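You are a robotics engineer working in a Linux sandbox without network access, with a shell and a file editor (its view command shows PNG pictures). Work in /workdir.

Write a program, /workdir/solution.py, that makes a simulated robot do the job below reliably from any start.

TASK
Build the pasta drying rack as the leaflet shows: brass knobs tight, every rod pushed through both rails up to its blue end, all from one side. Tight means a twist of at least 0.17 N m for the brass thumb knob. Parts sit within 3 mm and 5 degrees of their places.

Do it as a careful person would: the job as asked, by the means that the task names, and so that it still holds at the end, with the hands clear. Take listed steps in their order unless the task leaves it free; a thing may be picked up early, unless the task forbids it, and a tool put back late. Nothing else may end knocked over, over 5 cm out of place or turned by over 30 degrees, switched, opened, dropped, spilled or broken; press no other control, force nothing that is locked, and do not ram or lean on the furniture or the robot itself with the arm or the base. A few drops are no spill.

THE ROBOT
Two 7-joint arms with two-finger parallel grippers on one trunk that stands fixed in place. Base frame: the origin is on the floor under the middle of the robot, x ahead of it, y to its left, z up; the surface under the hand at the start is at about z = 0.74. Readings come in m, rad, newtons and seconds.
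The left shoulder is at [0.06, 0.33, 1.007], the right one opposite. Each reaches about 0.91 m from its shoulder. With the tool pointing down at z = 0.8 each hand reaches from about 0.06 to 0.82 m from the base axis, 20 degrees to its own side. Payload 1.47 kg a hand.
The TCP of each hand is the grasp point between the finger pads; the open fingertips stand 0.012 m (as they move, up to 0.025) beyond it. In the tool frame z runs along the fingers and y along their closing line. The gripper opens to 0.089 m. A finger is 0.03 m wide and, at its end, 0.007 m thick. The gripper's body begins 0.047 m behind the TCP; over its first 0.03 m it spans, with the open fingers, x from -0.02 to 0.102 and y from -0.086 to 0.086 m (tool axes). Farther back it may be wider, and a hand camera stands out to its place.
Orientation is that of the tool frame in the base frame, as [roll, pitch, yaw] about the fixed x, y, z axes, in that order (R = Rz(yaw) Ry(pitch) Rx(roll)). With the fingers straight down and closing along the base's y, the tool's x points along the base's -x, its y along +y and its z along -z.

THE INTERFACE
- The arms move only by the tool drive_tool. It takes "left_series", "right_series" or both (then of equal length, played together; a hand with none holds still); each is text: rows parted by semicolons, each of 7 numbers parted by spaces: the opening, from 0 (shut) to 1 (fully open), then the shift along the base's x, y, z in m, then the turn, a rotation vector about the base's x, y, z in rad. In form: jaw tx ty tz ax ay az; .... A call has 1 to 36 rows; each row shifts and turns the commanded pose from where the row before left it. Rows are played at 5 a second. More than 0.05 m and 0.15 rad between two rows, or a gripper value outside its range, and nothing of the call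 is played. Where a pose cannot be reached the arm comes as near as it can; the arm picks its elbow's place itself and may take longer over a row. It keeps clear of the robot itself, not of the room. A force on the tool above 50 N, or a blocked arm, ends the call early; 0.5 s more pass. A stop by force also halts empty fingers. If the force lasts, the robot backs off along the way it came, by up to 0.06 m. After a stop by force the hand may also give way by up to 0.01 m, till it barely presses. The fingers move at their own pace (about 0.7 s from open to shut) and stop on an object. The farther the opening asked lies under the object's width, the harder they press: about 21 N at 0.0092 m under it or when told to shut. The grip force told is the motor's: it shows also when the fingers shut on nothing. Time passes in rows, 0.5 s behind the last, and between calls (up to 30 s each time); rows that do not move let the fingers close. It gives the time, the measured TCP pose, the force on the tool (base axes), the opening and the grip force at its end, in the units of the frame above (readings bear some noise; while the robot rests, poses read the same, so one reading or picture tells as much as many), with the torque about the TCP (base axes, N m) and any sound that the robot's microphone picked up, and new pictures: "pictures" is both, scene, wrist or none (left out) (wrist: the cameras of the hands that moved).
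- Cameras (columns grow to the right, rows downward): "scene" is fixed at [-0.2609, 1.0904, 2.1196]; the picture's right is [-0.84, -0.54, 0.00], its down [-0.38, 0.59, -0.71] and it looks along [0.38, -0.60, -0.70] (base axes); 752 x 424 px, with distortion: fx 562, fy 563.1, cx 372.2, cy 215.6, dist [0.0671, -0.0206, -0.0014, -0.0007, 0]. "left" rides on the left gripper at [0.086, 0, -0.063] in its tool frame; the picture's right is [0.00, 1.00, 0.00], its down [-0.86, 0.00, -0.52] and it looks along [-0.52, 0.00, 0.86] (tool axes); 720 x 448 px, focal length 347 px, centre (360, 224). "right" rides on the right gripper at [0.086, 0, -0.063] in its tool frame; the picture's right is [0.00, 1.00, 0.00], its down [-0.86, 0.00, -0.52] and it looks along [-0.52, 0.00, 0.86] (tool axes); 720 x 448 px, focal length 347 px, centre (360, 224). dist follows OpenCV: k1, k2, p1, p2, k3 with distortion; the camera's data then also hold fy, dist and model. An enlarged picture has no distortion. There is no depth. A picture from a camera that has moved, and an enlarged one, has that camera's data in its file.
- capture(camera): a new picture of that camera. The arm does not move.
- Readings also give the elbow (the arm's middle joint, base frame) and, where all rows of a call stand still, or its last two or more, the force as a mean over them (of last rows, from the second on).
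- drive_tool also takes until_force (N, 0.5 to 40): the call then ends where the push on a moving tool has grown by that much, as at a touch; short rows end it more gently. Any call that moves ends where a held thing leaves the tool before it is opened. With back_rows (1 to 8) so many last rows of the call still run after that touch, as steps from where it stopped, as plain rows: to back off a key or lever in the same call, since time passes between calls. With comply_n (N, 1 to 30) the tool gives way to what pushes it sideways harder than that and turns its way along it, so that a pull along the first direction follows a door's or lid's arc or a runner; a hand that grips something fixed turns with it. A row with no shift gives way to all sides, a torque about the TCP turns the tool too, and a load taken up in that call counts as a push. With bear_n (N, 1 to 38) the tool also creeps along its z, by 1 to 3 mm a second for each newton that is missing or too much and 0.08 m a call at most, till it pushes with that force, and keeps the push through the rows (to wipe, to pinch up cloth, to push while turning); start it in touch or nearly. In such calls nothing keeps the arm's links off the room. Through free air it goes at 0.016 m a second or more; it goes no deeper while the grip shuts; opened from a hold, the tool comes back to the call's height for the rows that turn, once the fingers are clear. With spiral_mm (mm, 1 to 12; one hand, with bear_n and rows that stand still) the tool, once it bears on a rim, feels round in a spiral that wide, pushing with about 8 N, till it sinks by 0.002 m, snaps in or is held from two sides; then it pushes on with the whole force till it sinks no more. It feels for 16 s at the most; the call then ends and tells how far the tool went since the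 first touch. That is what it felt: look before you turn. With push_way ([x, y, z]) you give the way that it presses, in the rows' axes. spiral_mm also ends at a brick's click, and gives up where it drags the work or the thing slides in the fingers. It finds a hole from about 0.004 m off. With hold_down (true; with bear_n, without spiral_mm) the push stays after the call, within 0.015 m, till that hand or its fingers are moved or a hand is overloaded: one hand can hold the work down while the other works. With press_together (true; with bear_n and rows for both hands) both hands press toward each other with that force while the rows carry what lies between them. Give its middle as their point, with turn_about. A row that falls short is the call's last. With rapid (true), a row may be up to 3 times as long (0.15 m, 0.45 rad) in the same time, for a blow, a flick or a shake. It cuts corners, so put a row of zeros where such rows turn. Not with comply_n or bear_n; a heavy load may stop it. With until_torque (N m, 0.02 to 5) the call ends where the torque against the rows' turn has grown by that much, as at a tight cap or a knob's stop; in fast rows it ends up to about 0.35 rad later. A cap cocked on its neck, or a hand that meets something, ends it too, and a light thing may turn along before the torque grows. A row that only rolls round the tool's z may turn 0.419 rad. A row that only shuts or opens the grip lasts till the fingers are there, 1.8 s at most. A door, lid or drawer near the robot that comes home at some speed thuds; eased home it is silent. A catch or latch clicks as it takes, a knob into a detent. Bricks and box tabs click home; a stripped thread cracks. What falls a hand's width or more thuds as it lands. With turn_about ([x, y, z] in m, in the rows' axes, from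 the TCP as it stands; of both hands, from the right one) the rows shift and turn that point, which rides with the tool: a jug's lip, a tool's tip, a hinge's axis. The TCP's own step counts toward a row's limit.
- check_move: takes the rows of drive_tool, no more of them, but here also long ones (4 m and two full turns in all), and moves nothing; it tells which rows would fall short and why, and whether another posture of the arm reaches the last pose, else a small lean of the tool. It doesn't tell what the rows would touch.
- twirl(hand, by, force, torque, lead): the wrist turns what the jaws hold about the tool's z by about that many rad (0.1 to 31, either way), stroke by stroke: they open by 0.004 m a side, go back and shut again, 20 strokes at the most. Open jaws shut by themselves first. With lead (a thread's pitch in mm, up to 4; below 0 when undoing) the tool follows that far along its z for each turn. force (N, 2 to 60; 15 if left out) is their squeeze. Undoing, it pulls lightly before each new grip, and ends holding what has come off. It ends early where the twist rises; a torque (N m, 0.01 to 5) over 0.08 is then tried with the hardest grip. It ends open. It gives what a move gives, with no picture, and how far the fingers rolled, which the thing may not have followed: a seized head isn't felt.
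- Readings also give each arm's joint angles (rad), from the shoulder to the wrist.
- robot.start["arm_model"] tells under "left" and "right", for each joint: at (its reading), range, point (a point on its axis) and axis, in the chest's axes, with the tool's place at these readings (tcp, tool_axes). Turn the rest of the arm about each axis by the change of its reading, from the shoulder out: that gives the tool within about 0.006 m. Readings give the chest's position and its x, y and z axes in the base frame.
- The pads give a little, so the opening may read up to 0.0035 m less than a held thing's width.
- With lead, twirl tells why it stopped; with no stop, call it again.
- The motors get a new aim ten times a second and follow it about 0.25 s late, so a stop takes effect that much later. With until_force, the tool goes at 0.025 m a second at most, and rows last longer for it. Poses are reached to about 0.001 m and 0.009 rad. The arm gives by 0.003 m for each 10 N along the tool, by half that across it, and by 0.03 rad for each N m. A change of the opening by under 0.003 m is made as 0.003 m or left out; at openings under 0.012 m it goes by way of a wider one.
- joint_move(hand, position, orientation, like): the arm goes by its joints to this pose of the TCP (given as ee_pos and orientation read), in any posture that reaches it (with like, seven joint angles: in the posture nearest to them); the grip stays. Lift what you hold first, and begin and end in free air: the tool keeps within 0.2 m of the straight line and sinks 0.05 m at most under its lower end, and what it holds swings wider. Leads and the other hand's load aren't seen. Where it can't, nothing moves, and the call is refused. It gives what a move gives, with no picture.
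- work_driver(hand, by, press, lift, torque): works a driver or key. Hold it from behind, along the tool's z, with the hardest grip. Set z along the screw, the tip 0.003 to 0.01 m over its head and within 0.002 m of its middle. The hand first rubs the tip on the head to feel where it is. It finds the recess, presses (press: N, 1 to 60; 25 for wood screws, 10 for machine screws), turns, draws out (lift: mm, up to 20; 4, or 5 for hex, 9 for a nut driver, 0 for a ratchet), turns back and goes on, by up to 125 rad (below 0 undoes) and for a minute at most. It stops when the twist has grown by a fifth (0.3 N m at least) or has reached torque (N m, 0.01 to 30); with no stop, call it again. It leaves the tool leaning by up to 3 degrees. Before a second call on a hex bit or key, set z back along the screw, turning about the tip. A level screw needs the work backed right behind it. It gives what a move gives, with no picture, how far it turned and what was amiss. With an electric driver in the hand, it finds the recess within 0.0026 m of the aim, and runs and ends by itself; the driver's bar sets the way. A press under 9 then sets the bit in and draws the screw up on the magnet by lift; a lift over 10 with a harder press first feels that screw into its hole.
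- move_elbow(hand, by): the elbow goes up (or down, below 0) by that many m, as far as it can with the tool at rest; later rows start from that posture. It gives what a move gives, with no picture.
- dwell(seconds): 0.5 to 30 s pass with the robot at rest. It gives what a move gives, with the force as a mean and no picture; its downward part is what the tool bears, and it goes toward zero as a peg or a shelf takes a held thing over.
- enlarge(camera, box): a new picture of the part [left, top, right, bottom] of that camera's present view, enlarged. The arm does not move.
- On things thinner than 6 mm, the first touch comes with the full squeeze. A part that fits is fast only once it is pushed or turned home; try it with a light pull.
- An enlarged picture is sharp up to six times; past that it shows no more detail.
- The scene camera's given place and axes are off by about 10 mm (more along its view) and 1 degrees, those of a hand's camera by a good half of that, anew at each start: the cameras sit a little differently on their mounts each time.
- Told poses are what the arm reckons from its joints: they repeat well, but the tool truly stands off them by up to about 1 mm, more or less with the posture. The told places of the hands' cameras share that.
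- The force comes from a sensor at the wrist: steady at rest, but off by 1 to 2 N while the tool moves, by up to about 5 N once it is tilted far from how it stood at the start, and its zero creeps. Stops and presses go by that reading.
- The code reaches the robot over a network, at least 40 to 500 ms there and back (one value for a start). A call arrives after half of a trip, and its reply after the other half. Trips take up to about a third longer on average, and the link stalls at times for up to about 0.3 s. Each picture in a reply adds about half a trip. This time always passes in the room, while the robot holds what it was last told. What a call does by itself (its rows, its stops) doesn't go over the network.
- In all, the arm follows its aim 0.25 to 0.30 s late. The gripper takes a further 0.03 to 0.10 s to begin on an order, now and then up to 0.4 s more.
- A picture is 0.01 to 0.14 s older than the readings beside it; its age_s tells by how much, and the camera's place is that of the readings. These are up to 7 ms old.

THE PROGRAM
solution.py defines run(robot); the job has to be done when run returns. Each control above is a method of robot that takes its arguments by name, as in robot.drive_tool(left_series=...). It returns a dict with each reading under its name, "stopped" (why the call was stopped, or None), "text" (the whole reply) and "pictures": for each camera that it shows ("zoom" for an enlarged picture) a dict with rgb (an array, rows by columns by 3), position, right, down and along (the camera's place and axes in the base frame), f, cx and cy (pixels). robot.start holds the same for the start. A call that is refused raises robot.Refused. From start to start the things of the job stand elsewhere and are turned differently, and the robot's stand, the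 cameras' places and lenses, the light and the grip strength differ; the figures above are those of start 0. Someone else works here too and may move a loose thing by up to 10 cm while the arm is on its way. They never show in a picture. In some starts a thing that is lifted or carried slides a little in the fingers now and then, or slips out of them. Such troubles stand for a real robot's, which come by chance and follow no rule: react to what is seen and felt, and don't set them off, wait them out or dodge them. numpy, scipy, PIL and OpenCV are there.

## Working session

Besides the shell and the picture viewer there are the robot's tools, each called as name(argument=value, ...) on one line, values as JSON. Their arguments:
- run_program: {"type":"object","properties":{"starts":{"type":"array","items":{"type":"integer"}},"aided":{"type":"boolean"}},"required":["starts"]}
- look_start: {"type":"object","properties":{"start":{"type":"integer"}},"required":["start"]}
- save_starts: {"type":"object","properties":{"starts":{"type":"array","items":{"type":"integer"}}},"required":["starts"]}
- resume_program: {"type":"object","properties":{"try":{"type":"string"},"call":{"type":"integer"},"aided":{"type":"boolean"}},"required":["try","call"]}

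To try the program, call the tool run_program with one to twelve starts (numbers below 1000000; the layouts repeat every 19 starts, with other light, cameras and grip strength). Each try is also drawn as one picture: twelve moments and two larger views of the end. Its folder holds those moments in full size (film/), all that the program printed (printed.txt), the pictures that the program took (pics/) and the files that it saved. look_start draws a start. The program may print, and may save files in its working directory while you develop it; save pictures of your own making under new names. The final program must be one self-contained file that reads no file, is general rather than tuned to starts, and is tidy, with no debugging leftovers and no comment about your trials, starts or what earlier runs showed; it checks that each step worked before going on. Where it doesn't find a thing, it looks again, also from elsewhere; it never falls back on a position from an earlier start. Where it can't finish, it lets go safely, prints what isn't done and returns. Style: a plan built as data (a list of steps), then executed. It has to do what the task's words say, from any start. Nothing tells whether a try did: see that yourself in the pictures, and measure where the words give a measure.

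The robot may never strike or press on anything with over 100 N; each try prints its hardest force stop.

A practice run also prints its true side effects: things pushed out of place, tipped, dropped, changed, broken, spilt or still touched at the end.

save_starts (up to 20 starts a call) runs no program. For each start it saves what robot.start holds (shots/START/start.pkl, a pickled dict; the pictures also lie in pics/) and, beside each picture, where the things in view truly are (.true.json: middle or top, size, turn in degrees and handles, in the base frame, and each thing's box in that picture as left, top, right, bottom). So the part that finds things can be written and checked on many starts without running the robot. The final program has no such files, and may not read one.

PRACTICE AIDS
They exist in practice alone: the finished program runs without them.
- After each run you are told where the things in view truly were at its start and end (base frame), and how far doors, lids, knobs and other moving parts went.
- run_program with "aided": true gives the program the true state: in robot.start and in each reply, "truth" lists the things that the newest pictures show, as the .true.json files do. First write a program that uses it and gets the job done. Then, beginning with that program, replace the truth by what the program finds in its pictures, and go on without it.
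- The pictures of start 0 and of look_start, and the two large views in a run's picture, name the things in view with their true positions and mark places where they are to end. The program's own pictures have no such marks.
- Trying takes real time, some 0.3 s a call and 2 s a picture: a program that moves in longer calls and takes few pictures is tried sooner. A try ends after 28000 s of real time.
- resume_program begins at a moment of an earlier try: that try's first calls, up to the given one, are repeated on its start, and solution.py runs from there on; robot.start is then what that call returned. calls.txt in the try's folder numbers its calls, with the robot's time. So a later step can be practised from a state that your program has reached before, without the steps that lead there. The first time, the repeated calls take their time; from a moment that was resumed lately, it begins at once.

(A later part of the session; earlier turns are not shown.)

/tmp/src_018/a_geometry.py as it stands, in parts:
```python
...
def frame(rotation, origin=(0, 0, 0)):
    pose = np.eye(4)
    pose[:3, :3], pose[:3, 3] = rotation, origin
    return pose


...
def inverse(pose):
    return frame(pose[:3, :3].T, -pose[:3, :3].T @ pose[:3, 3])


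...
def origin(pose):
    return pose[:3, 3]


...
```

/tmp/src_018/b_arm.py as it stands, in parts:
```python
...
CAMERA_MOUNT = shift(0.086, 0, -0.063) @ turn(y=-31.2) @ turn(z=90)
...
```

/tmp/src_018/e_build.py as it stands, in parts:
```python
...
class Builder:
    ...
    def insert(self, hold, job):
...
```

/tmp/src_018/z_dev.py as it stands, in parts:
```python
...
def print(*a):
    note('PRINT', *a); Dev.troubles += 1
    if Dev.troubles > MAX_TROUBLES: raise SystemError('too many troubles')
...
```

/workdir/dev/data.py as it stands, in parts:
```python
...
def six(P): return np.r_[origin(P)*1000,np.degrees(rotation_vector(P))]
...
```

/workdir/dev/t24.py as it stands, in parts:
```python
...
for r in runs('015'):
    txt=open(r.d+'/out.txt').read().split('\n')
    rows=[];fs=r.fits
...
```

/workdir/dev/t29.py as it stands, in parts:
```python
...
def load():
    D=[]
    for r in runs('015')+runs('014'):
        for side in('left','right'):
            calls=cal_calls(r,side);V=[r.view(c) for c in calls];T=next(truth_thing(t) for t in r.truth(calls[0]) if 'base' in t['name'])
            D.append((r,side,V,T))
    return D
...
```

```bash
cd /workdir; ls runs | tail -30; grep -n "press knob" runs/018_*/out.txt | awk '{print $1,$4,$6}' | tr '\n' ';' | sed 's/runs\/018_//g; s/\/out.txt//g'; echo; grep -n -B14 -A6 "not tight" runs/018_start80/out.txt | cut -c1-260 | head -90
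```

```text
015_start47
015_start48
015_start49
015_start50
015_start51
016_start49
017_start57
017_start58
017_start59
017_start60
017_start61
017_start62
017_start63
017_start64
017_start65
017_start66
017_start67
017_start70
018_start76
018_start77
018_start78
018_start79
018_start80
018_start81
018_start82
018_start83
018_start84
018_start85
018_start86
018_start87
start76:139: -2.9 -3.4;start76:157: -2.9 -4.8;start76:208: -2.9 -4.7;start76:226: -2.9 -4.6;start77:106: -2.9 -4.3;start77:152: -2.9 -5.9;start77:170: -2.9 -4.9;start77:190: -2.9 -4.9;start78:119: -2.9 -4.0;start78:137: -2.9 -5.0;start78:184: -2.9 -4.6;start78:196: 3.3 1.1;start78:203: -2.9 -4.8;start79:114: 2.8 -0.3;start79:137: -2.9 -4.2;start79:155: -2.9 -6.0;start79:202: -2.9 -4.6;start79:220: -2.9 -5.5;start80:100: -2.9 -12.1;start80:117: -2.9 -11.9;start80:152: -2.9 -11.6;start80:169: -2.9 -12.1;start80:186: -2.9 -12.1;start81:119: -2.9 -4.7;start82:189: -2.9 -4.5;start82:207: -2.9 -4.6;start82:225: -2.9 -4.7;start82:270: -2.9 -4.5;start84:149: 2.8 -0.2;start84:156: -2.9 -4.0;start84:174: -2.9 -4.0;start84:192: -2.9 -6.0;start84:204: 3.5 1.1;start84:211: -2.9 -4.7;start85:115: 3.4 1.2;start85:122: -2.9 -4.6;start85:142: -2.9 -5.0;start85:210: -2.9 -4.9;start86:130: -2.9 -4.3;start86:148: -2.9 -5.1;start86:166: -2.9 -5.1;start86:215: -2.9 -5.1;
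87-   c139 sight_seat leg 0.74 [ 1.3  0.1 -0.   0.   0.   0.2] true 
88-   push knob home [-0.7  0.5 -0.1 -0.2  0.   0.2] touch [1.6 0.  1.4]
89-   c144 track_rack base 0.97 [-0.1 -0.3 -0.8 -0.1  0.   0.2] true [ 0.9 -2.8  0.8] tilt 0
90-   c144 sight_seat leg 0.73 [ 0.8  0.2 -0.   0.   0.   0.3] true 
91-   c144 measure knob 0.76 [ 0.6 -0.6  0.5 -0.1 -0.1 -0. ] true -
92-   short knob (1, -1) 0.4
93-=== tighten (1, -1) t 303.0 call 144
94-   c147 track_rack base 0.99 [ 0.7 -2.9 -0.1 -0.   0.   0.2] true [0.2 0.1 0.1] tilt 0
95-   c147 sight_seat leg 0.78 [-0.8  1.  -0.  -0.1  0.   0.3] true 
96-   c147 measure knob 0.84 [-0.2 -0.6  0.5  0.  -0.1  0. ] true -
97-   short knob (1, -1) 0.5
98-     call 164 t 373.3  ['stopped in row 8 (right hand): the torque grew by the amount asked; the commanded pose is now the measured one']
99-     call 165 t 410.2 7.034 ['stopped: the twist at the wrist rose to the torque asked for']
100-   press knob -2.9 -> -12.1
101:PRINT Trouble in tighten: the knob is not tight on the rail
102-   TRUTH [('base', [0.557, 0.022, 0.754], -94.0, 0), (' leg', [0.678, -0.072, 0.84], -94.0, 0), (' leg', [0.691, 0.097, 0.84], -94.0, 0), (' leg', [0.423, -0.053, 0.84], -94.0, 0), (' leg', [0.436, 0.117, 0.84], -94.0, 0), ('rail', [0.551, -0.063, 0.906], 
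103-   c174 find_rack base 0.68 [ 2.3  2.6  0.3 -0.2 -0.  -0.1] true [-2.1 -2.5 -0.3] tilt 0
104-   c174 track_rack base 0.99 [-0.   0.1 -0.8  0.3 -0.   0.1] true [-2.1 -2.6  0.6] tilt 0
105-   c174 find_rack base 0.68 [-0.9  1.5  0.3 -0.2 -0.   0.6] true [-2.1 -2.5 -0.3] tilt 0
106-   c174 track_rack base 0.99 [-0.   0.1 -0.9  0.3 -0.   0.1] true [-2.1 -2.6  0.6] tilt 0
107-   find rod 7 of 7 8s [[0.613, -0.281, 0.758], [0.573, -0.282, 0.759], [0.488, -0.28, 0.758], [0.699, -0.281, 0.758], [0.657, -0.281, 0.759], [0.529, -0.283, 0.759], [0.446, -0.279, 0.759]]
108-   find leg 0 of 0 0s []
109-   find rail 0 of 0 0s []
110-   find knob 3 of 3 1s [[0.82, 0.395, 0.749], [0.533, 0.505, 0.749], [0.541, 0.342, 0.749]]
111-   surveyed t 454.8 missing [0, 0, 0, 0] strays []
112-   c192 track_rack base 0.99 [-2.1  0.2 -0.1 -0.   0.   0.1] true [-0.  -2.8  0.1] tilt 0
113-   c192 sight_seat leg 0.83 [-0.6 -2.6 -0.   0.  -0.   0.1] true 
114-   c192 measure knob 0.82 [-0.  -0.   6.3 -0.1 -0.2  0. ] true -
115-   short knob (1, -1) -5.8
116-     call 195 t 487.0 0.017 ['stopped: the twist at the wrist rose to the torque asked for']
117-   press knob -2.9 -> -11.9
118:PRINT Trouble in tighten: the knob is not tight on the rail
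119-   TRUTH [('base', [0.557, 0.022, 0.754], -94.0, 0), (' leg', [0.678, -0.073, 0.84], -96.0, 0), (' leg', [0.691, 0.097, 0.84], -94.0, 0), (' leg', [0.423, -0.053, 0.84], -94.0, 0), (' leg', [0.436, 0.117, 0.84], -94.0, 0), ('rail', [0.55, -0.063, 0.906], -
120-   c204 find_rack base 0.65 [ 1.8 -0.4  0.2 -0.2 -0.1 -0.2] true [-1.9 -2.3 -0.2] tilt 0
121-   c204 track_rack base 0.99 [ 0.2  0.1 -1.1  0.2 -0.   0.1] true [-2.1 -2.5  0.8] tilt 0
122-   c204 find_rack base 0.65 [-0.9  1.3  0.3 -0.2 -0.   0.6] true [-2.1 -2.3 -0.3] tilt 0
123-   c204 track_rack base 0.99 [ 0.   0.1 -1.1  0.2 -0.   0.1] true [-2.1 -2.5  0.8] tilt 0
124-   find rod 7 of 7 5s [[0.612, -0.282, 0.758], [0.529, -0.282, 0.759], [0.656, -0.283, 0.759], [0.488, -0.282, 0.758], [0.572, -0.282, 0.758], [0.446, -0.284, 0.758], [0.697, -0.283, 0.759]]
--
139-   c234 find_rack base 0.70 [-1.3  1.7 -0.  -0.3 -0.3  0.6] true [-1.7 -2.6  0. ] tilt 0
140-   c234 track_rack base 0.98 [ 0.2 -0.1 -0.4  0.3  0.   0.1] true [-1.9 -2.6  0.5] tilt 0
141-   find rod 7 of 7 7s [[0.613, -0.282, 0.759], [0.488, -0.282, 0.758], [0.573, -0.281, 0.758], [0.656, -0.282, 0.758], [0.446, -0.282, 0.758], [0.528, -0.282, 0.759], [0.699, -0.281, 0.758]]
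142-   find leg 0 of 0 0s []
143-   find rail 0 of 0 0s []
144-   find knob 3 of 3 1s [[0.533, 0.504, 0.749], [0.819, 0.395, 0.749], [0.541, 0.342, 0.749]]
145-   surveyed t 612.0 missing [0, 0, 0, 0] strays []
146-   c252 track_rack base 0.99 [-2.1 -2.9 -0.2 -0.   0.   0. ] true [0.2 0.3 0.2] tilt 0
147-   c252 sight_seat leg 0.83 [-0.6  0.1 -0.   0.1 -0.   0.1] true 
148-   c252 measure knob 0.85 [-0.1  0.2 -2.8 -0.1 -0.2  0. ] true -
149-   short knob (1, -1) -5.7
150-     call 261 t 656.3  ['stopped in row 3 (right hand): the torque grew by the amount asked; the commanded pose is now the measured one']
151-     call 262 t 675.9 0.873 ['stopped: the twist at the wrist rose to the torque asked for']
152-   press knob -2.9 -> -11.6
153:PRINT Trouble in tighten: the knob is not tight on the rail
154-   TRUTH [('base', [0.557, 0.022, 0.754], -94.0, 0), (' leg', [0.678, -0.073, 0.84], -96.0, 0), (' leg', [0.691, 0.097, 0.84], -94.0, 0), (' leg', [0.423, -0.053, 0.84], -94.0, 0), (' leg', [0.436, 0.117, 0.84], -94.0, 0), ('rail', [0.55, -0.063, 0.906], -
155-   c271 find_rack base 0.74 [ 2.   2.6  0.4 -0.2 -0.1 -0.2] true [-1.8 -2.3 -0.4] tilt 0
156-   c271 track_rack base 0.99 [ 0.1  0.  -0.6  0.1 -0.1  0.1] true [-1.9 -2.3  0.3] tilt 0
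157-   c271 find_rack base 0.75 [-1.2  1.3  0.4 -0.2 -0.   0.6] true [-1.8 -2.2 -0.4] tilt 0
158-   c271 track_rack base 0.99 [ 0.1  0.  -0.6  0.2 -0.1  0.1] true [-1.9 -2.3  0.2] tilt 0
159-   find rod 7 of 7 6s [[0.613, -0.281, 0.758], [0.573, -0.281, 0.758], [0.488, -0.282, 0.759], [0.656, -0.28, 0.759], [0.698, -0.281, 0.759], [0.528, -0.28, 0.758], [0.447, -0.282, 0.759]]
160-   find leg 0 of 0 0s []
161-   find rail 0 of 0 0s []
162-   find knob 3 of 3 1s [[0.533, 0.504, 0.749], [0.541, 0.342, 0.749], [0.82, 0.394, 0.749]]
163-   surveyed t 719.3 missing [0, 0, 0, 0] strays []
164-   c289 track_rack base 0.99 [-2.1 -2.9 -0.2 -0.   0.   0. ] true [0.2 0.6 0.2] tilt 0
165-   c289 sight_seat leg 0.83 [-0.4  0.3 -0.   0.1 -0.1 -0.3] true 
166-   c289 measure knob 0.85 [ 0.   0.1  5.8 -0.1 -0.2  0. ] true -
167-   short knob (1, -1) -5.9
168-     call 292 t 749.3 0.017 ['stopped: the twist at the wrist rose to the torque asked for']
169-   press knob -2.9 -> -12.1
170:PRINT Trouble in tighten: the knob is not tight on the rail
171-   TRUTH [('base', [0.557, 0.022, 0.754], -94.0, 0), (' leg', [0.678, -0.073, 0.84], -96.0, 0), (' leg', [0.691, 0.097, 0.84], -94.0, 0), (' leg', [0.423, -0.053, 0.84], -94.0, 0), (' leg', [0.436, 0.117, 0.84], -94.0, 0), ('rail', [0.55, -0.062, 0.906], -
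172-   c301 find_rack base 0.67 [ 2.1  3.3  0.1 -0.2 -0.  -0.1] true [-1.9 -2.7 -0.1] tilt 0
173-   c301 track_rack base 0.98 [ 0.1  0.  -0.8  0.3 -0.   0.1] true [-2.  -2.8  0.7] tilt 0
174-   c301 find_rack base 0.67 [-1.1  1.7  0.1 -0.2 -0.   0.6] true [-1.9 -2.7 -0.1] tilt 0
175-   c301 track_rack base 0.98 [ 0.1  0.  -0.8  0.3 -0.   0.1] true [-2.  -2.8  0.6] tilt 0
176-   find rod 7 of 7 6s [[0.612, -0.282, 0.758], [0.571, -0.283, 0.759], [0.655, -0.282, 0.759], [0.527, -0.283, 0.758], [0.487, -0.283, 0.758], [0.697, -0.282, 0.759], [0.446, -0.283, 0.759]]
177-   find leg 0 of 0 0s []
178-   find rail 0 of 0 0s []
179-   find knob 3 of 3 1s [[0.533, 0.504, 0.749], [0.541, 0.343, 0.749], [0.819, 0.395, 0.749]]
180-   surveyed t 794.0 missing [0, 0, 0, 0] strays []
181-   c320 track_rack base 0.99 [-2.1 -2.7 -0.2 -0.   0.   0. ] true [ 0.1 -0.1  0.2] tilt 0
182-   c320 sight_seat leg 0.81 [-0.4 -0.1 -0.   0.1 -0.   0.2] true 
183-   c320 measure knob 0.84 [ 0.   0.1  6.2 -0.1 -0.2  0. ] true -
184-   short knob (1, -1) -5.8
185-     call 323 t 826.2 0.017 ['stopped: the twist at the wrist rose to the torque asked for']
186-   press knob -2.9 -> -12.1
187:PRINT Trouble in tighten: the knob is not tight on the rail
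188-   TRUTH [('base', [0.557, 0.022, 0.754], -94.0, 0), (' leg', [0.679, -0.073, 0.84], -96.0, 0), (' leg', [0.691, 0.097, 0.84], -94.0, 0), (' leg', [0.423, -0.053, 0.84], -94.0, 0), (' leg', [0.436, 0.117, 0.84], -94.0, 0), ('rail', [0.55, -0.063, 0.906], -
189-=== finish  t 835.3 call 330
```

```bash
cd /workdir; cat dev/data.py; cat dev/x_inject.py
```

```text
import sys,os,pickle,json,glob,types,numpy as np,cv2
from PIL import Image
ROOT='/workdir'
def load_src(files='a_geometry b_arm b_shapes c_parts d_eyes'):
    m=types.ModuleType('sol');sys.modules['sol']=m
    for f in files.split(): exec(compile(open(f'{ROOT}/src/{f}.py').read(),f'{ROOT}/src/{f}.py','exec'),m.__dict__)
    return m
sol=load_src(os.environ.get('SRC','a_geometry b_arm b_shapes c_parts d_eyes'));globals().update({k:v for k,v in sol.__dict__.items() if not k.startswith('__')})
np.set_printoptions(precision=4,suppress=True,linewidth=200)
S13=[1,3,4,6,8,9,11,12,13,14,15,18]
class FArm:
    def __init__(s,side): s.side=side;s.mount=CAMERA_MOUNT;s.gap=.0889;s.table_chroma=None
    def reading(s,n): return s.gap
def truth_thing(t):
    n=t['name'];P=shift(*t['centre'])
    if 'base' in n: return Thing(BASE,P@shift(z=.014)@turn(z=(t['yaw']+180)%180-90))
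    if 'leg' in n and t['tilt']<5: return Thing(LEG,P@shift(z=.053)@turn(z=t['yaw']))
    if 'rail' in n and t['tilt']<5: return Thing(RAIL,P@turn(z=t['yaw']+90))
    if 'knob' in n and t['tilt']<5: return Thing(KNOB,P@shift(z=.007))
    if 'rod' in n: return Thing(ROD,P@turn(z=(t['yaw']+90)%180)@shift(x=-.0975))
class Shot:
    def view(s):
        s.arm.gap=s.gap;s.rgb=np.array(Image.open(s.file).convert('RGB'));return View({**s.pic,'rgb':s.rgb},s.arm)
    def things(s,part=None): return [x for x in map(truth_thing,s.truth) if x and part in(None,x.part)]
def shots(run):
    d=f'{ROOT}/runs/{run}';log=pickle.load(open(d+'/log.pkl','rb'));arms={h:FArm(h) for h in('left','right')}
    files=sorted(f for f in glob.glob(d+'/pics/*.png') if 'scene' not in f);out=[]
    for i,l in enumerate(log):
        r=l['reply']
        for cam in sorted(c for c in r.get('pictures') or {} if c!='scene'):
            s=Shot();s.file=files[len(out)];assert cam in s.file,(cam,s.file);s.pic=r['pictures'][cam];s.i=i
            if cam=='zoom':
                p=[o for o in out if not o.zoom][-1];s.side,s.gap,s.tag,s.truth,s.load,s.reply=p.side,p.gap,p.tag,p.truth,p.load,p.reply
            else: s.side,s.gap,s.tag,s.truth,s.load,s.reply=cam,r[cam+'_finger_gap'],l.get('tag') or l['name'],r.get('truth') or [],l.get('load'),r
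            s.zoom=cam=='zoom';s.arm=arms[s.side];out.append(s)
    if os.path.exists(d+'/mounts.pkl'):
        for h,m in pickle.load(open(d+'/mounts.pkl','rb')).items(): arms[h].mount=m
    return out,arms
def draw(view,things,others=(),scale=2,box=None,dot=2,rgb=None):
    im=cv2.resize(np.clip(view.image if rgb is None else rgb,0,255).astype('u1'),None,fx=scale,fy=scale,interpolation=cv2.INTER_CUBIC)
    for t in things:
        e=view.edges_of(t,[o for o in [*things,*others] if o is not t])
        for u in view.project(e[:,:3]):
            cv2.circle(im,tuple(int(v) for v in((u+.5)*scale-.5)*16),dot*16,(255,0,255),-1,cv2.LINE_AA,4)
    if box is not None:
        px=view.project(box);c=((px.min(0)+px.max(0))/2*scale).astype(int);h=max(int(np.ptp(px,axis=0).max()*scale*.6),30)
        im=cv2.getRectSubPix(im,(2*h,2*h),(float(np.clip(c[0],0,im.shape[1]-1)),float(np.clip(c[1],0,im.shape[0]-1))))
    return im
def sheet(ims,cols=3,w=600,h=None,labels=None,out='/tmp/m.png'):
    h=h or int(w*ims[0].shape[0]/ims[0].shape[1]);W=np.zeros((h*((len(ims)+cols-1)//cols),w*cols,3),'u1')
    for k,im in enumerate(ims):
        s=min(w/im.shape[1],h/im.shape[0]);im=cv2.resize(im,(int(im.shape[1]*s),int(im.shape[0]*s)),interpolation=cv2.INTER_AREA if s<1 else cv2.INTER_CUBIC)
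        if im.ndim==2: im=np.dstack([im]*3)
        if labels: cv2.putText(im,str(labels[k]),(3,14),0,.5,(255,255,0),1,cv2.LINE_AA)
        W[h*(k//cols):h*(k//cols)+im.shape[0],w*(k%cols):w*(k%cols)+im.shape[1]]=im
    Image.fromarray(W).save(out)
def six(P): return np.r_[origin(P)*1000,np.degrees(rotation_vector(P))]
from itertools import product
cube=np.array(list(product((-1,1),repeat=3)))
def delta(A,B): return np.r_[(origin(B)-origin(A))*1000,np.degrees(rotation_vector(B@inverse(A)))]
import replay
PARTS={p.name:p for p in(BASE,STAND,CRADLE,LEG,RAIL,KNOB,ROD)}
class Run:
    def __init__(s,name):
        s.name=name;s.d=f'{ROOT}/runs/{name}';s.log=[l for l in replay.pictures(s.d) if 'refused' not in l];s.fits=[types.SimpleNamespace(**f) for f in pickle.load(open(s.d+'/fits.pkl','rb'))];s.arms={h:FArm(h) for h in('left','right')}
        for f in s.fits:
            f.run=s;f.things=[Thing(PARTS[n],p) for n,p in f.things];f.others=[Thing(PARTS[n],p) for n,p in f.others];f.part=f.things[0].part;s.arms[f.views[0][1]].mount=f.mount
        for h in('left','right'):
            for i,l in enumerate(s.log[1:],1):
                if h in (l['reply'].get('pictures') or {}): s.view(i).tint;break
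    def view(s,call,side=None,gap=None):
        r=replay.load(s.log[call]['reply']);cam=list(r['pictures'])[0];side=side or (cam if cam!='zoom' else s.log[call]['kw']['camera']);a=s.arms[side]
        a.gap=gap if gap is not None else s.log[call-(cam=='zoom')]['reply'][side+'_finger_gap'];v=View(r['pictures'][cam],a);v.rgb=r['pictures'][cam]['rgb'];return v
    def views(s,f): return [s.view(*v) for v in f.views]
    def truth(s,call):
        while s.log[call]['name']=='enlarge' or not s.log[call]['reply'].get('pictures'): call-=1
        return s.log[call]['reply'].get('truth') or []
    def error(s,call,thing):
        c=place(thing.pose,{LEG:(0,0,-.053),KNOB:(0,0,-.007),ROD:(.0975,0,0),RAIL:(0,0,0),BASE:(0,0,-.014)}[thing.part])
        t=min((t for t in s.truth(call) if thing.part.name in t['name']),key=lambda t:np.linalg.norm(t['centre']-c),default=None)
        return None if t is None or np.linalg.norm(t['centre']-c)>.02 else (t['centre']-c)*1000
def moved(f): return [Thing(t.part,f.motion@t.pose) for t in f.things]
def runs(batch): return [Run(os.path.basename(d)) for d in sorted(glob.glob(f'{ROOT}/runs/{batch}_*')) if os.path.exists(d+'/fits.pkl')]

# ---- forced drops within the real flow
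Dev.drop = None; Dev.todo = None
_play = Arm.play
def _p(arm, poses, openings=None, pictures="none", **options):
    if Dev.drop is not None and arm.load and len(poses) > 1 and not options:
        if Dev.drop < len(poses):
            k = max(int(Dev.drop), 0); Dev.drop = None; w = float(arm.reading('finger_gap')) + 0.006; arm.load = None
            note('   DROP at', origin(poses[k]).round(3), 'row', k, 'of', len(poses))
            poses = poses[:k + 4]; _play(arm, poses, [0] * k + [w] * (len(poses) - k)); raise Slip('forced')
        Dev.drop -= len(poses)
    return _play(arm, poses, openings, pictures, **options)
Arm.play = _p
_fetch = Builder.fetch
def _ft(b, job):
    if Dev.todo is None:
        Dev.rng = rng = np.random.default_rng(int(Dev.robot.start['left_ee_pos'][1] * 1e4) + 1000)
        Dev.todo = [(KNOB, CORNERS[rng.integers(4)]), [(LEG, CORNERS[rng.integers(4)]), (LEG, CORNERS[rng.integers(4)]), (RAIL, (-1, 1)[rng.integers(2)]), (ROD, int(rng.integers(-3, 4)))][rng.integers(4)]]
        note('   TODO', [(p.name, s) for p, s in Dev.todo])
    Dev.drop = None
    if job in Dev.todo: Dev.todo.remove(job); Dev.drop = Dev.rng.uniform(2, 14)
    return _fetch(b, job)
Builder.fetch = _ft
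_lg = Builder.let_go
def _l(b): Dev.drop = None; _lg(b)
Builder.let_go = _l
```

```bash
cd /workdir; cat > /tmp/c.py <<'E'
import sys,pickle,numpy as np
np.set_printoptions(precision=4,suppress=True,linewidth=220)
run,a,b=sys.argv[1],int(sys.argv[2]),int(sys.argv[3])
log=[l for l in pickle.load(open(f'/workdir/runs/{run}/log.pkl','rb')) if 'refused' not in l]
for i in range(a,b+1):
    l=log[i];r=l['reply'];kw=dict(l.get('kw',{}))
    side='left' if 'left_series' in kw or kw.get('hand')=='left' or kw.get('camera')=='left' else 'right'
    rows=kw.pop(side+'_series',None)
    if rows: R=np.array([[float(x) for x in q.split()] for q in rows.split(';')]);d=f'{len(R)} rows jaw {R[-1,0]:.2f} sum {R[:,1:].sum(0).round(4)}'
    else: d=''
    print(i,l['name'],side,{k:v for k,v in kw.items() if k!='pictures' or v!='none'},d)
    if side+'_ee_pos' in r: print('      t',r['time'],'pos',r[side+'_ee_pos'],'ori',np.degrees(r[side+'_orientation']).round(1),'F',r[side+'_contact_force'],'gap',r[side+'_finger_gap'],'q',r[side+'_joint angles'],str(r.get('stopped'))[:70])
E
cp /tmp/c.py dev/calls.py; python3 dev/calls.py 018_start80 163 173; grep -n "cal " runs/018_start80/out.txt; python3 dev/calls.py 018_start82 1 1
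```

```text
163 drive_tool right {} 13 rows jaw 0.39 sum [ 0.      0.     -0.0007  0.      0.      4.189 ]
      t 370.2 pos [0.6722, -0.0703, 0.9549] ori [179.7  -0.2 143.2] F [0.0, 0.1, 0.8] gap 0.0356 q [0.492, 0.752, -0.169, 1.004, 0.122, 1.393, -2.152] None
164 drive_tool right {'until_torque': 0.1} 12 rows jaw 0.00 sum [ 0.     0.     0.     0.     0.    -4.189]
      t 373.3 pos [0.6741, -0.0714, 0.9552] ori [179.5  -0.1  16.6] F [1.1, -0.6, 0.5] gap 0.0239 q [0.689, 0.819, -0.56, 0.974, 0.394, 1.44, -0.058] stopped in row 8 (right hand): the torque grew by the amount asked; th
165 twirl right {'hand': 'right', 'by': 12, 'force': 20, 'torque': 0.26, 'lead': 1.0} 
      t 410.2 pos [0.6752, -0.0741, 0.9555] ori [-179.8   -0.5  -43.3] F [-0.1, -0.2, 1.2] gap 0.0364 q [0.599, 0.775, -0.379, 0.997, 0.26, 1.405, 1.037] the twist at the wrist rose to the torque asked for
166 drive_tool right {} 1 rows jaw 0.41 sum [-0.0002  0.0001  0.025   0.      0.      0.    ]
      t 411.2 pos [0.6751, -0.074, 0.9808] ori [-179.8   -0.5  -43.3] F [-0.5, -0.1, 0.9] gap 0.0364 q [0.581, 0.785, -0.374, 0.904, 0.257, 1.484, 1.045] None
167 drive_tool right {} 1 rows jaw 0.00 sum [0. 0. 0. 0. 0. 0.]
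      t 412.5 pos [0.6751, -0.0741, 0.9808] ori [-179.8   -0.5  -43.3] F [-0.4, -0.1, 0.8] gap 0.0 q [0.581, 0.785, -0.374, 0.904, 0.257, 1.484, 1.045] None
168 drive_tool right {} 1 rows jaw 0.00 sum [0.0022 0.003  0.0002 0.     0.     0.    ]
      t 413.3 pos [0.6772, -0.0717, 0.9807] ori [-179.8   -0.5  -43.3] F [-0.5, -0.3, 0.7] gap 0.0 q [0.574, 0.806, -0.37, 0.866, 0.26, 1.499, 1.051] None
169 drive_tool right {'until_force': 4.5} 10 rows jaw 0.00 sum [ 0.      0.     -0.0211  0.      0.      0.    ]
      t 415.9 pos [0.6778, -0.0711, 0.9595] ori [-179.8   -0.5  -43.3] F [-0.4, 0.2, 0.9] gap 0.0 q [0.588, 0.798, -0.37, 0.944, 0.258, 1.431, 1.045] None
170 drive_tool right {} 2 rows jaw 0.00 sum [-0.0039 -0.0015  0.03    0.      0.      0.    ]
      t 417.0 pos [0.6733, -0.0722, 0.9894] ori [-179.8   -0.5  -43.3] F [-0.2, -0.1, 0.6] gap 0.0 q [0.578, 0.787, -0.368, 0.876, 0.251, 1.508, 1.052] None
171 drive_tool right {} 1 rows jaw 0.11 sum [0. 0. 0. 0. 0. 0.]
      t 418.0 pos [0.6733, -0.0722, 0.9897] ori [-179.7   -0.5  -43.3] F [-0.5, -0.1, 1.0] gap 0.0099 q [0.576, 0.787, -0.368, 0.874, 0.253, 1.508, 1.052] None
172 drive_tool right {} 3 rows jaw 0.11 sum [-0.0189 -0.0076  0.05    0.      0.      0.    ]
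      t 419.2 pos [0.6546, -0.0803, 1.0395] ori [-179.7   -0.5  -43.3] F [-0.1, 0.0, 0.5] gap 0.0099 q [0.581, 0.71, -0.372, 0.855, 0.234, 1.6, 1.058] None
173 drive_tool right {} 11 rows jaw 0.11 sum [-0.1614  0.0555  0.0421  0.008  -0.516   1.329 ]
      t 422.2 pos [0.4925, -0.0245, 1.082] ori [-179.9  -25.2   35.4] F [-0.5, -0.1, 0.6] gap 0.0099 q [0.808, -0.159, -0.182, 2.04, -0.04, 0.82, 0.026] None
4:   cal left 0.95 [ 1.3  6.8 -3.1  0.7  0.5  0.4] [ 0.8 -1.7  1.2] tilt 0
6:   cal right 0.83 [ -0.   -6.1 -22.5  -0.   -0.2   0.3] [-1.1 -0.9  0.8] tilt 0
1 drive_tool right {} 3 rows jaw 1.00 sum [0.     0.     0.1093 0.     0.     0.    ]
      t 1.2 pos [0.4388, -0.1453, 1.0997] ori [ 179.9    0.1 -179.9] F [0.2, 0.2, 0.1] gap 0.0888 q [1.443, -0.305, -0.833, 1.859, -0.225, 1.492, -2.491] None
```

```bash
cd /workdir; cat > /tmp/m.py <<'E'
import sys,pickle,glob,os,numpy as np
sys.path.insert(0,'dev')
from data import *
for d in sorted(glob.glob('runs/018_*')):
    log=pickle.load(open(d+'/log.pkl','rb'))
    for side in('left','right'):
        M=[]
        for l in log:
            r=l['reply'];p=(r.get('pictures') or {}).get(side)
            if p is None: continue
            T=frame(Rotation.from_euler('xyz',r[side+'_orientation']).as_matrix(),r[side+'_ee_pos'])
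            C=frame(Rotation.from_matrix(np.array([p[k] for k in('right','down','along')]).T).as_matrix(),p['position'])
            tool=C@inverse(CAMERA_MOUNT)
            M.append(np.r_[six(inverse(T)@tool),(origin(tool)-origin(T))*1000,p['f']])
        M=np.array(M);print(d[5:],side,len(M),'tool frame',np.median(M[:,:6],0).round(1),'sd',M[:,:3].std(0).round(1),'base',np.median(M[:,6:9],0).round(1),'sd',M[:,6:9].std(0).round(1),M[0,9])
E
python3 /tmp/m.py; grep -h "cal " runs/018_*/out.txt
```

```text
018_start76 left 73 tool frame [-0.9 -0.3 -0.2  0.  -0.   0. ] sd [0.6 0.7 0.3] base [-1.1  0.5  0. ] sd [0.2 0.2 0.2] 347.0
018_start76 right 57 tool frame [ 0.4 -0.1 -0.5 -0.   0.   0. ] sd [0.3 0.4 0.2] base [ 0.4 -0.3  0.6] sd [0.2 0.2 0.2] 347.0
018_start77 left 69 tool frame [ 1.5 -1.1  0.5 -0.   0.1  0. ] sd [1.  0.8 0.4] base [ 1.7  1.  -0.2] sd [0.2 0.2 0.2] 347.0
018_start77 right 60 tool frame [ 0.2  0.2 -0.8  0.   0.1  0. ] sd [0.3 0.3 0.2] base [-0.4 -0.5  0.7] sd [0.2 0.2 0.2] 347.0
018_start78 left 75 tool frame [-0.6  1.1  0.  -0.   0.1  0. ] sd [0.9 0.7 0.3] base [-0.8 -1.3 -0.1] sd [0.2 0.2 0.2] 347.0
018_start78 right 50 tool frame [ 0.5 -0.4 -0.5 -0.   0.1  0. ] sd [0.5 0.4 0.3] base [0.4 0.4 0.7] sd [0.2 0.2 0.2] 347.0
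018_start79 left 74 tool frame [ 0.2  1.5  0.  -0.1 -0.  -0. ] sd [0.8 0.7 0.3] base [ 0.1 -1.6 -0. ] sd [0.2 0.2 0.2] 347.0
018_start79 right 56 tool frame [ 0.1 -0.2 -0.5 -0.1  0.1 -0. ] sd [0.5 0.3 0.2] base [0.  0.4 0.6] sd [0.2 0.2 0.2] 347.0
018_start80 left 61 tool frame [-0.6 -0.7  0.   0.   0.1 -0. ] sd [0.5 0.7 0.3] base [-0.6  0.8 -0.1] sd [0.3 0.4 0.2] 347.0
018_start80 right 30 tool frame [-4.7  0.1  8.3  0.   0.1 -0. ] sd [0.4 0.3 0.1] base [-0.2 -0.6 -9.4] sd [2.1 1.8 0.6] 347.0
018_start81 left 89 tool frame [-0.8 -0.2  0.1  0.1  0.   0.1] sd [0.7 1.  0.4] base [-1.2  0.2 -0.3] sd [0.3 0.4 0.2] 347.0
018_start81 right 40 tool frame [ 0.8 -0.1 -0.6  0.   0.1  0.1] sd [0.4 0.4 0.2] base [0.7 0.2 0.9] sd [0.2 0.2 0.2] 347.0
018_start82 left 97 tool frame [-0.4  1.   0.1  0.   0.1 -0. ] sd [0.7 0.6 0.3] base [-0.5 -1.1 -0.1] sd [0.2 0.2 0.2] 347.0
018_start82 right 60 tool frame [ 0.3 -0.4 -0.3  0.   0.1 -0. ] sd [0.5 0.4 0.2] base [0.5 0.3 0.6] sd [0.2 0.3 0.2] 347.0
018_start83 left 80 tool frame [-0.1 -1.5  0.1  0.   0.   0. ] sd [0.9 0.7 0.3] base [ 0.   1.6 -0.1] sd [0.2 0.2 0.1] 347.0
018_start83 right 39 tool frame [ 0.3  0.4 -0.7  0.   0.1  0. ] sd [0.3 0.4 0.2] base [ 0.1 -0.5  0.8] sd [0.2 0.2 0.1] 347.0
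018_start84 left 64 tool frame [-1.2 -0.5 -0.1  0.1  0.1 -0. ] sd [0.7 1.  0.4] base [-1.4  0.7 -0.2] sd [0.2 0.2 0.2] 347.0
018_start84 right 46 tool frame [ 0.4 -0.5 -0.5  0.   0.1 -0. ] sd [0.5 0.6 0.2] base [ 0.6 -0.4  0.7] sd [0.2 0.2 0.2] 347.0
018_start85 left 83 tool frame [ 1.4  0.7  0.6  0.   0.  -0. ] sd [0.6 1.  0.3] base [ 1.7 -0.7 -0.1] sd [0.2 0.2 0.1] 347.0
018_start85 right 45 tool frame [ 0.2 -0.3 -0.8  0.   0.1 -0. ] sd [0.4 0.4 0.2] base [-0.5  0.3  0.8] sd [0.2 0.2 0.1] 347.0
018_start86 left 68 tool frame [ 1.5 -0.6  0.4 -0.   0.1  0. ] sd [0.7 0.9 0.4] base [ 1.8  0.4 -0.1] sd [0.2 0.2 0.2] 347.0
018_start86 right 53 tool frame [ 0.2  0.2 -0.7  0.1  0.1  0. ] sd [0.2 0.3 0.2] base [-0.4 -0.3  0.6] sd [0.2 0.2 0.2] 347.0
018_start87 left 69 tool frame [-0.   1.8  0.2  0.   0.1 -0.1] sd [1.  0.8 0.3] base [-0.2 -2.  -0.2] sd [0.2 0.2 0.2] 347.0
018_start87 right 132 tool frame [ 0.5 -0.4 -0.8  0.   0.1 -0.1] sd [0.6 0.4 0.2] base [0.3 0.7 0.8] sd [0.2 0.2 0.2] 347.0
   cal left 0.96 [-3.9  0.4  2.7 -0.2 -0.3  0.1] [ 1.3 -0.1  0.4] tilt 0
   cal right 0.96 [ 5.7 -4.1 -7.6  0.2 -0.3 -0.1] [-0.8 -0.7 -1. ] tilt 0
   cal left 0.94 [ 3.1  3.2 10.8 -0.7  0.3  0.1] [-1.1 -0.   0.2] tilt 0
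   cal right 0.95 [ 3.7 -0.9  2.8  0.   0.1  0.3] [ 0.8  1.1 -0.1] tilt 0
   cal left 0.96 [ 3.6 -1.1  5.3  0.6  0.2  0.3] [1.7 2.3 0.2] tilt 0
   cal right 0.94 [ 4.5 -2.3  4.9  0.4  0.1 -0.4] [-0.3 -0.8 -0.3] tilt 0
   cal left 0.96 [ 0.2 -1.5 -0.9 -0.1 -0.1  0.2] [0.4 1.1 1.2] tilt 0
   cal right 0.94 [ 2.1  2.2 -5.8  0.2  0.   0.1] [ 0.8  0.4 -0.2] tilt 0
   cal left 0.95 [ 1.3  6.8 -3.1  0.7  0.5  0.4] [ 0.8 -1.7  1.2] tilt 0
   cal right 0.83 [ -0.   -6.1 -22.5  -0.   -0.2   0.3] [-1.1 -0.9  0.8] tilt 0
   cal left 0.96 [-1.1  7.  -1.2  0.5  0.2 -0. ] [ 1.6 -0.2  0.8] tilt 0
   cal right 0.93 [ 0.1  4.  -4.8 -0.7  0.6 -0.2] [-0.7 -0.6 -0. ] tilt 0
   cal left 0.95 [-6.   1.1 -4.4 -0.1  0.1  0.2] [-0.8  0.1  0.1] tilt 0
   cal right 0.95 [-5.8  2.5  6.7  0.   0.6 -0.1] [-0.8 -1.2 -0.3] tilt 0
   cal left 0.96 [ 3.9  2.5 -2.9  0.4  0.1  0.1] [ 0.  -2.   0.1] tilt 0
   cal right 0.95 [ 7.  -4.8  2.5 -0.2  0.6 -0.2] [ 0.5  0.7 -0.4] tilt 0
   cal left 0.96 [-1.6  0.8 -1.  -0.1  1.   0. ] [ 0.3 -0.7 -0.3] tilt 0
   cal right 0.95 [-3.5 -2.3  1.7  0.  -0.4  0.3] [-1.3 -0.2 -0.3] tilt 0
   cal left 0.95 [-0.5 -1.5  2.   0.9  0.5  0.5] [-1.1  0.8  0.3] tilt 0
   cal right 0.95 [-4.4  3.1 -1.1  0.4 -0.2  0.2] [ 2.1 -0.5  0.3] tilt 0
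   cal left 0.96 [ 1.7 -0.3 -9.4  0.4 -0.6 -0.5] [-1.7 -0.5  0.4] tilt 0
   cal right 0.95 [-4.2 -1.8  4.4 -0.6  0.6  0.2] [0.4 0.  0. ] tilt 0
   cal left 0.94 [ 3.2 -0.6 -0.  -0.5 -0.   0.4] [1.5 1.2 1. ] tilt 0
   cal right 0.94 [ 3.7 -5.1  3.  -0.1 -0.4 -0.3] [-2.  -0.8 -2.1] tilt 0
```

```bash
cd /workdir; python3 - <<'E'
import pickle
log=pickle.load(open('runs/018_start80/log.pkl','rb'))
r=log[0]['reply']
print(r.keys());print(r['text']);print(r['pictures'])
E
ls shots | tr '\n' ' '; cat runs/018_start80/pics/000_right.json 2>/dev/null
```

```text
dict_keys(['stopped', 'text', 'time', 'left_ee_pos', 'left_orientation', 'left_contact_force', 'left_wrist_torque', 'left_finger_gap', 'left_grip_force', 'left_joint angles', 'left_elbow', 'right_ee_pos', 'right_orientation', 'right_contact_force', 'right_wrist_torque', 'right_finger_gap', 'right_grip_force', 'right_joint angles', 'right_elbow', 'chest position', 'chest axes', 'truth', 'pictures', 'arm_model'])
time: 0.0
left_ee_pos: [0.4661, 0.2606, 0.9951]
left_orientation: [-3.14, 0.004, -3.142]
left_contact_force: [0.0, 0.0, 0.0]
left_wrist_torque: [0.0, 0.0, 0.0]
left_finger_gap: 0.0889
left_grip_force: 0.2
left_joint angles: [1.593, -0.693, -1.141, 2.143, -0.634, 1.374, -2.442]
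left_elbow: [0.1121, 0.4992, 1.2461]
right_ee_pos: [0.4646, -0.2173, 1.0355]
right_orientation: [3.14, 0.0, -3.14]
right_contact_force: [0.0, 0.0, 0.0]
right_wrist_torque: [0.0, 0.0, 0.0]
right_finger_gap: 0.0889
right_grip_force: 0.1
right_joint angles: [1.641, -0.569, -1.094, 2.03, -0.504, 1.417, -2.44]
right_elbow: [0.116, -0.464, 1.2669]
chest position: [-0.0001, 0.0001, 1.0071]
chest axes: [[1.0, 0.0, 0.0], [0.0, 1.0, 0.0], [0.0, 0.0, 1.0]]
{'scene': {'position': array([-0.1015,  1.0217,  2.2079]), 'right': array([-0.8329, -0.5535,  0.    ]), 'down': array([-0.4166,  0.6269, -0.6583]), 'along': array([ 0.3644, -0.5483, -0.7527]), 'f': 562.0, 'cx': 372.2, 'cy': 215.6, 'fy': 563.1, 'dist': array([ 0.0671, -0.0206, -0.0014, -0.0007,  0.    ]), 'model': 'radial', 'age_s': 0.047}, 'right': {'position': array([ 0.384 , -0.2179,  1.0903]), 'right': array([-0.0013,  1.    ,  0.0032]), 'down': array([ 8.560e-01, -5.000e-04,  5.171e-01]), 'along': array([ 0.5171,  0.0035, -0.856 ]), 'f': 347.0, 'cx': 360.0, 'cy': 224.0, 'age_s': 0.021}, 'left': {'position': array([0.3785, 0.2617, 1.0575]), 'right': array([-1.4e-03,  1.0e+00, -5.0e-04]), 'down': array([0.8548, 0.0014, 0.519 ]), 'along': array([ 5.190e-01,  3.000e-04, -8.548e-01]), 'f': 347.0, 'cx': 360.0, 'cy': 224.0, 'age_s': 0.027}}
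0 1 10 11 12 13 14 15 16 17 18 2 3 4 5 6 7 8 9 {"position": [0.384, -0.2179, 1.0903], "right": [-0.0013, 1.0, 0.0032], "down": [0.856, -0.0005, 0.5171], "along": [0.5171, 0.0035, -0.856], "f": 347.0, "cx": 360.0, "cy": 224.0, "age_s": 0.021}
```

save_starts(starts=[80,100,101,102,103,104,105,106,107,108,109,110,111,112,113,114,115,116,117,118])

```text
shots/80: start.pkl, pics/000_scene.true.json, pics/000_right.true.json, pics/000_left.true.json
shots/100: start.pkl, pics/000_scene.true.json, pics/000_right.true.json, pics/000_left.true.json
shots/101: start.pkl, pics/000_scene.true.json, pics/000_right.true.json, pics/000_left.true.json
shots/102: start.pkl, pics/000_scene.true.json, pics/000_right.true.json, pics/000_left.true.json
shots/103: start.pkl, pics/000_scene.true.json, pics/000_right.true.json, pics/000_left.true.json
shots/104: start.pkl, pics/000_scene.true.json, pics/000_right.true.json, pics/000_left.true.json
shots/105: start.pkl, pics/000_scene.true.json, pics/000_right.true.json, pics/000_left.true.json
shots/106: start.pkl, pics/000_scene.true.json, pics/000_right.true.json, pics/000_left.true.json
shots/107: start.pkl, pics/000_scene.true.json, pics/000_right.true.json, pics/000_left.true.json
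shots/108: start.pkl, pics/000_scene.true.json, pics/000_right.true.json, pics/000_left.true.json
shots/109: start.pkl, pics/000_scene.true.json, pics/000_right.true.json, pics/000_left.true.json
shots/110: start.pkl, pics/000_scene.true.json, pics/000_right.true.json, pics/000_left.true.json
shots/111: start.pkl, pics/000_scene.true.json, pics/000_right.true.json, pics/000_left.true.json
shots/112: start.pkl, pics/000_scene.true.json, pics/000_right.true.json, pics/000_left.true.json
shots/113: start.pkl, pics/000_scene.true.json, pics/000_right.true.json, pics/000_left.true.json
shots/114: start.pkl, pics/000_scene.true.json, pics/000_right.true.json, pics/000_left.true.json
shots/115: start.pkl, pics/000_scene.true.json, pics/000_right.true.json, pics/000_left.true.json
shots/116: start.pkl, pics/000_scene.true.json, pics/000_right.true.json, pics/000_left.true.json
shots/117: start.pkl, pics/000_scene.true.json, pics/000_right.true.json, pics/000_left.true.json
shots/118: start.pkl, pics/000_scene.true.json, pics/000_right.true.json, pics/000_left.true.json
```

```bash
cd /workdir; cat > /tmp/m2.py <<'E'
import sys,pickle,glob,os,numpy as np
sys.path.insert(0,'dev')
from data import *
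R=[(d,pickle.load(open(d+'/start.pkl','rb'))) for d in glob.glob('shots/*')]+[(d,pickle.load(open(d+'/log.pkl','rb'))[0]['reply']) for d in glob.glob('runs/01[3-8]_*') if os.path.exists(d+'/log.pkl')]
seen={}
for d,r in R:
    n=int(d.split('/')[-1].split('start')[-1])
    for side in('left','right'):
        p=r['pictures'].get(side)
        if p is None: continue
        T=frame(Rotation.from_euler('xyz',r[side+'_orientation']).as_matrix(),r[side+'_ee_pos'])
        C=frame(Rotation.from_matrix(np.array([p[k] for k in('right','down','along')]).T).as_matrix(),p['position'])
        seen[n,side]=six(inverse(T@CAMERA_MOUNT)@C)
print(len(seen))
for k,v in sorted(seen.items()):
    if np.abs(v[:3]).max()>2.2 or abs(v[2])>1.4: print(k,v.round(1))
A=np.array([v for k,v in seen.items() if k[1]=='right']);print(np.median(A,0),A.std(0))
A=np.array([v for k,v in seen.items() if k[1]=='left']);print(np.median(A,0),A.std(0))
E
python3 /tmp/m2.py; python3 - <<'E'
import pickle
r=pickle.load(open('/workdir/shots/80/start.pkl','rb'))
print(r['arm_model']['right']['tcp'],r['arm_model']['right']['tool_axes'],r['right_ee_pos'],r['chest position'])
print(r['arm_model']['left']['tcp'],r['left_ee_pos'])
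E
```

```text
154
(4, 'right') [-0.   0.6  2.   0.1 -0.  -0. ]
(45, 'right') [-0.3 -0.1 -1.4 -0.  -0.1  0.1]
(50, 'right') [-0.2 -0.2 -1.4  0.  -0.1  0. ]
(80, 'right') [-0.4  0.4  9.8  0.1  0.1  0.1]
(81, 'left') [ 0.2 -2.3 -0.9  0.1  0.1  0.1]
(102, 'right') [ 0.4 -0.1 -1.4  0.1 -0.1  0.1]
[-0.0291  0.1244 -0.7902  0.0535 -0.0149  0.0138] [0.4426 0.3974 1.2732 0.0567 0.0665 0.0568]
[-0.2131 -0.1131  0.049   0.0613 -0.005  -0.0036] [1.1544 1.0278 0.6287 0.0555 0.0673 0.0602]
[0.4646, -0.2173, 0.0283] [[-1.0, -0.0009, -0.0003], [-0.0009, 1.0, 0.0023], [0.0003, 0.0023, -1.0]] [0.4646, -0.2173, 1.0355] [-0.0001, 0.0001, 1.0071]
[0.4663, 0.2606, -0.0119] [0.4661, 0.2606, 0.9951]
```

```bash
cd /workdir; grep -n -B6 -A3 "can't reach" runs/018_start79/out.txt runs/018_start80/out.txt | cut -c1-330; python3 - <<'E'
import pickle
r=pickle.load(open('/workdir/shots/80/start.pkl','rb'))
for s in('left','right'):
  for j in r['arm_model'][s]['joints']: print(s,j)
E
```

```text
runs/018_start79/out.txt-115-=== tighten (1, -1) t 435.2 call 179
runs/018_start79/out.txt-116-   c182 track_rack base 0.99 [-0.6  0.  -0.  -0.   0.   0.2] true [0.9 1.  0. ] tilt 0
runs/018_start79/out.txt-117-   c182 sight_seat leg 0.81 [ 0.8  1.1 -0.  -0.  -0.  -0.1] true 
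runs/018_start79/out.txt-118-   c182 measure knob 0.80 [-0.1  0.5 -0.8 -0.1 -0.   0. ] true [ 0.3 -0.4  1.1] tilt 0
runs/018_start79/out.txt-119-   short knob (1, -1) -0.8
runs/018_start79/out.txt-120-     call 183 t 447.6  ['right hand out of reach, approached as far as the arm can: row 1 (row 1: joint 1 at its end (1 is at the shoulder); short by 0.024 m and 0.0 rad)']
runs/018_start79/out.txt:121:PRINT Trouble in tighten: the right hand can't reach its aim
runs/018_start79/out.txt-122-   TRUTH [('base', [0.569, 0.012, 0.754], -92.0, 0), (' leg', [0.695, -0.076, 0.84], -92.0, 0), (' leg', [0.7, 0.094, 0.84], -91.0, 0), (' leg', [0.439, -0.069, 0.84], 178.0, 0), (' leg', [0.444, 0.101, 0.84], -92.0, 0), ('rail', [0.572, 0.098, 0.906], -92.0, 0), ('rail', [0.568, -0.073, 0.906], -91.
runs/018_start79/out.txt-123-   c189 find_rack base 0.59 LOW [ 0.3  0.5  0.   0.   0.2 -0.1] true [ 0.6  0.5 -0. ] tilt 0
runs/018_start79/out.txt-124-   c189 track_rack base 0.97 [-0.   0.  -0.3  0.  -0.   0. ] true [0.7 0.5 0.2] tilt 0
--
runs/018_start80/out.txt-129-   c222 track_rack base 0.77 [-4.1 -3.4  0.1 -0.  -0.   0. ] true [ 2.1  0.9 -0.1] tilt 0
runs/018_start80/out.txt-130-   c222 sight_seat leg 0.81 [-0.   0.7 -0.1 -0.  -0.1  0.1] true 
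runs/018_start80/out.txt-131-   c222 measure knob 0.84 [ 0.5 -0.   5.  -0.  -0.   0. ] true -
runs/018_start80/out.txt-132-   short knob (1, -1) -6.9
runs/018_start80/out.txt-133-     call 225 t 561.5 0.017 ['stopped: the twist at the wrist rose to the torque asked for']
runs/018_start80/out.txt-134-     call 228 t 565.0  ['right hand out of reach, approached as far as the arm can: row 1 (row 1: joint 1 at its end (1 is at the shoulder); short by 0.003 m and 0.0 rad)']
runs/018_start80/out.txt:135:PRINT Trouble in tighten: the right hand can't reach its aim
runs/018_start80/out.txt-136-   TRUTH [('base', [0.557, 0.022, 0.754], -94.0, 0), (' leg', [0.678, -0.073, 0.84], -96.0, 0), (' leg', [0.691, 0.097, 0.84], -94.0, 0), (' leg', [0.423, -0.053, 0.84], -94.0, 0), (' leg', [0.436, 0.117, 0.84], -94.0, 0), ('rail', [0.55, -0.063, 0.906], -94.0, 0), ('rail', [0.564, 0.107, 0.906], -94
runs/018_start80/out.txt-137-   c234 find_rack base 0.70 [ 3.8  3.6 -0.  -0.3 -0.3 -0.1] true [-1.7 -2.6  0. ] tilt 0
runs/018_start80/out.txt-138-   c234 track_rack base 0.98 [ 0.2 -0.1 -0.4  0.3  0.   0.1] true [-1.9 -2.6  0.5] tilt 0Traceback (most recent call last):
  File "<stdin>", line 4, in <module>
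KeyError: 'joints'
```

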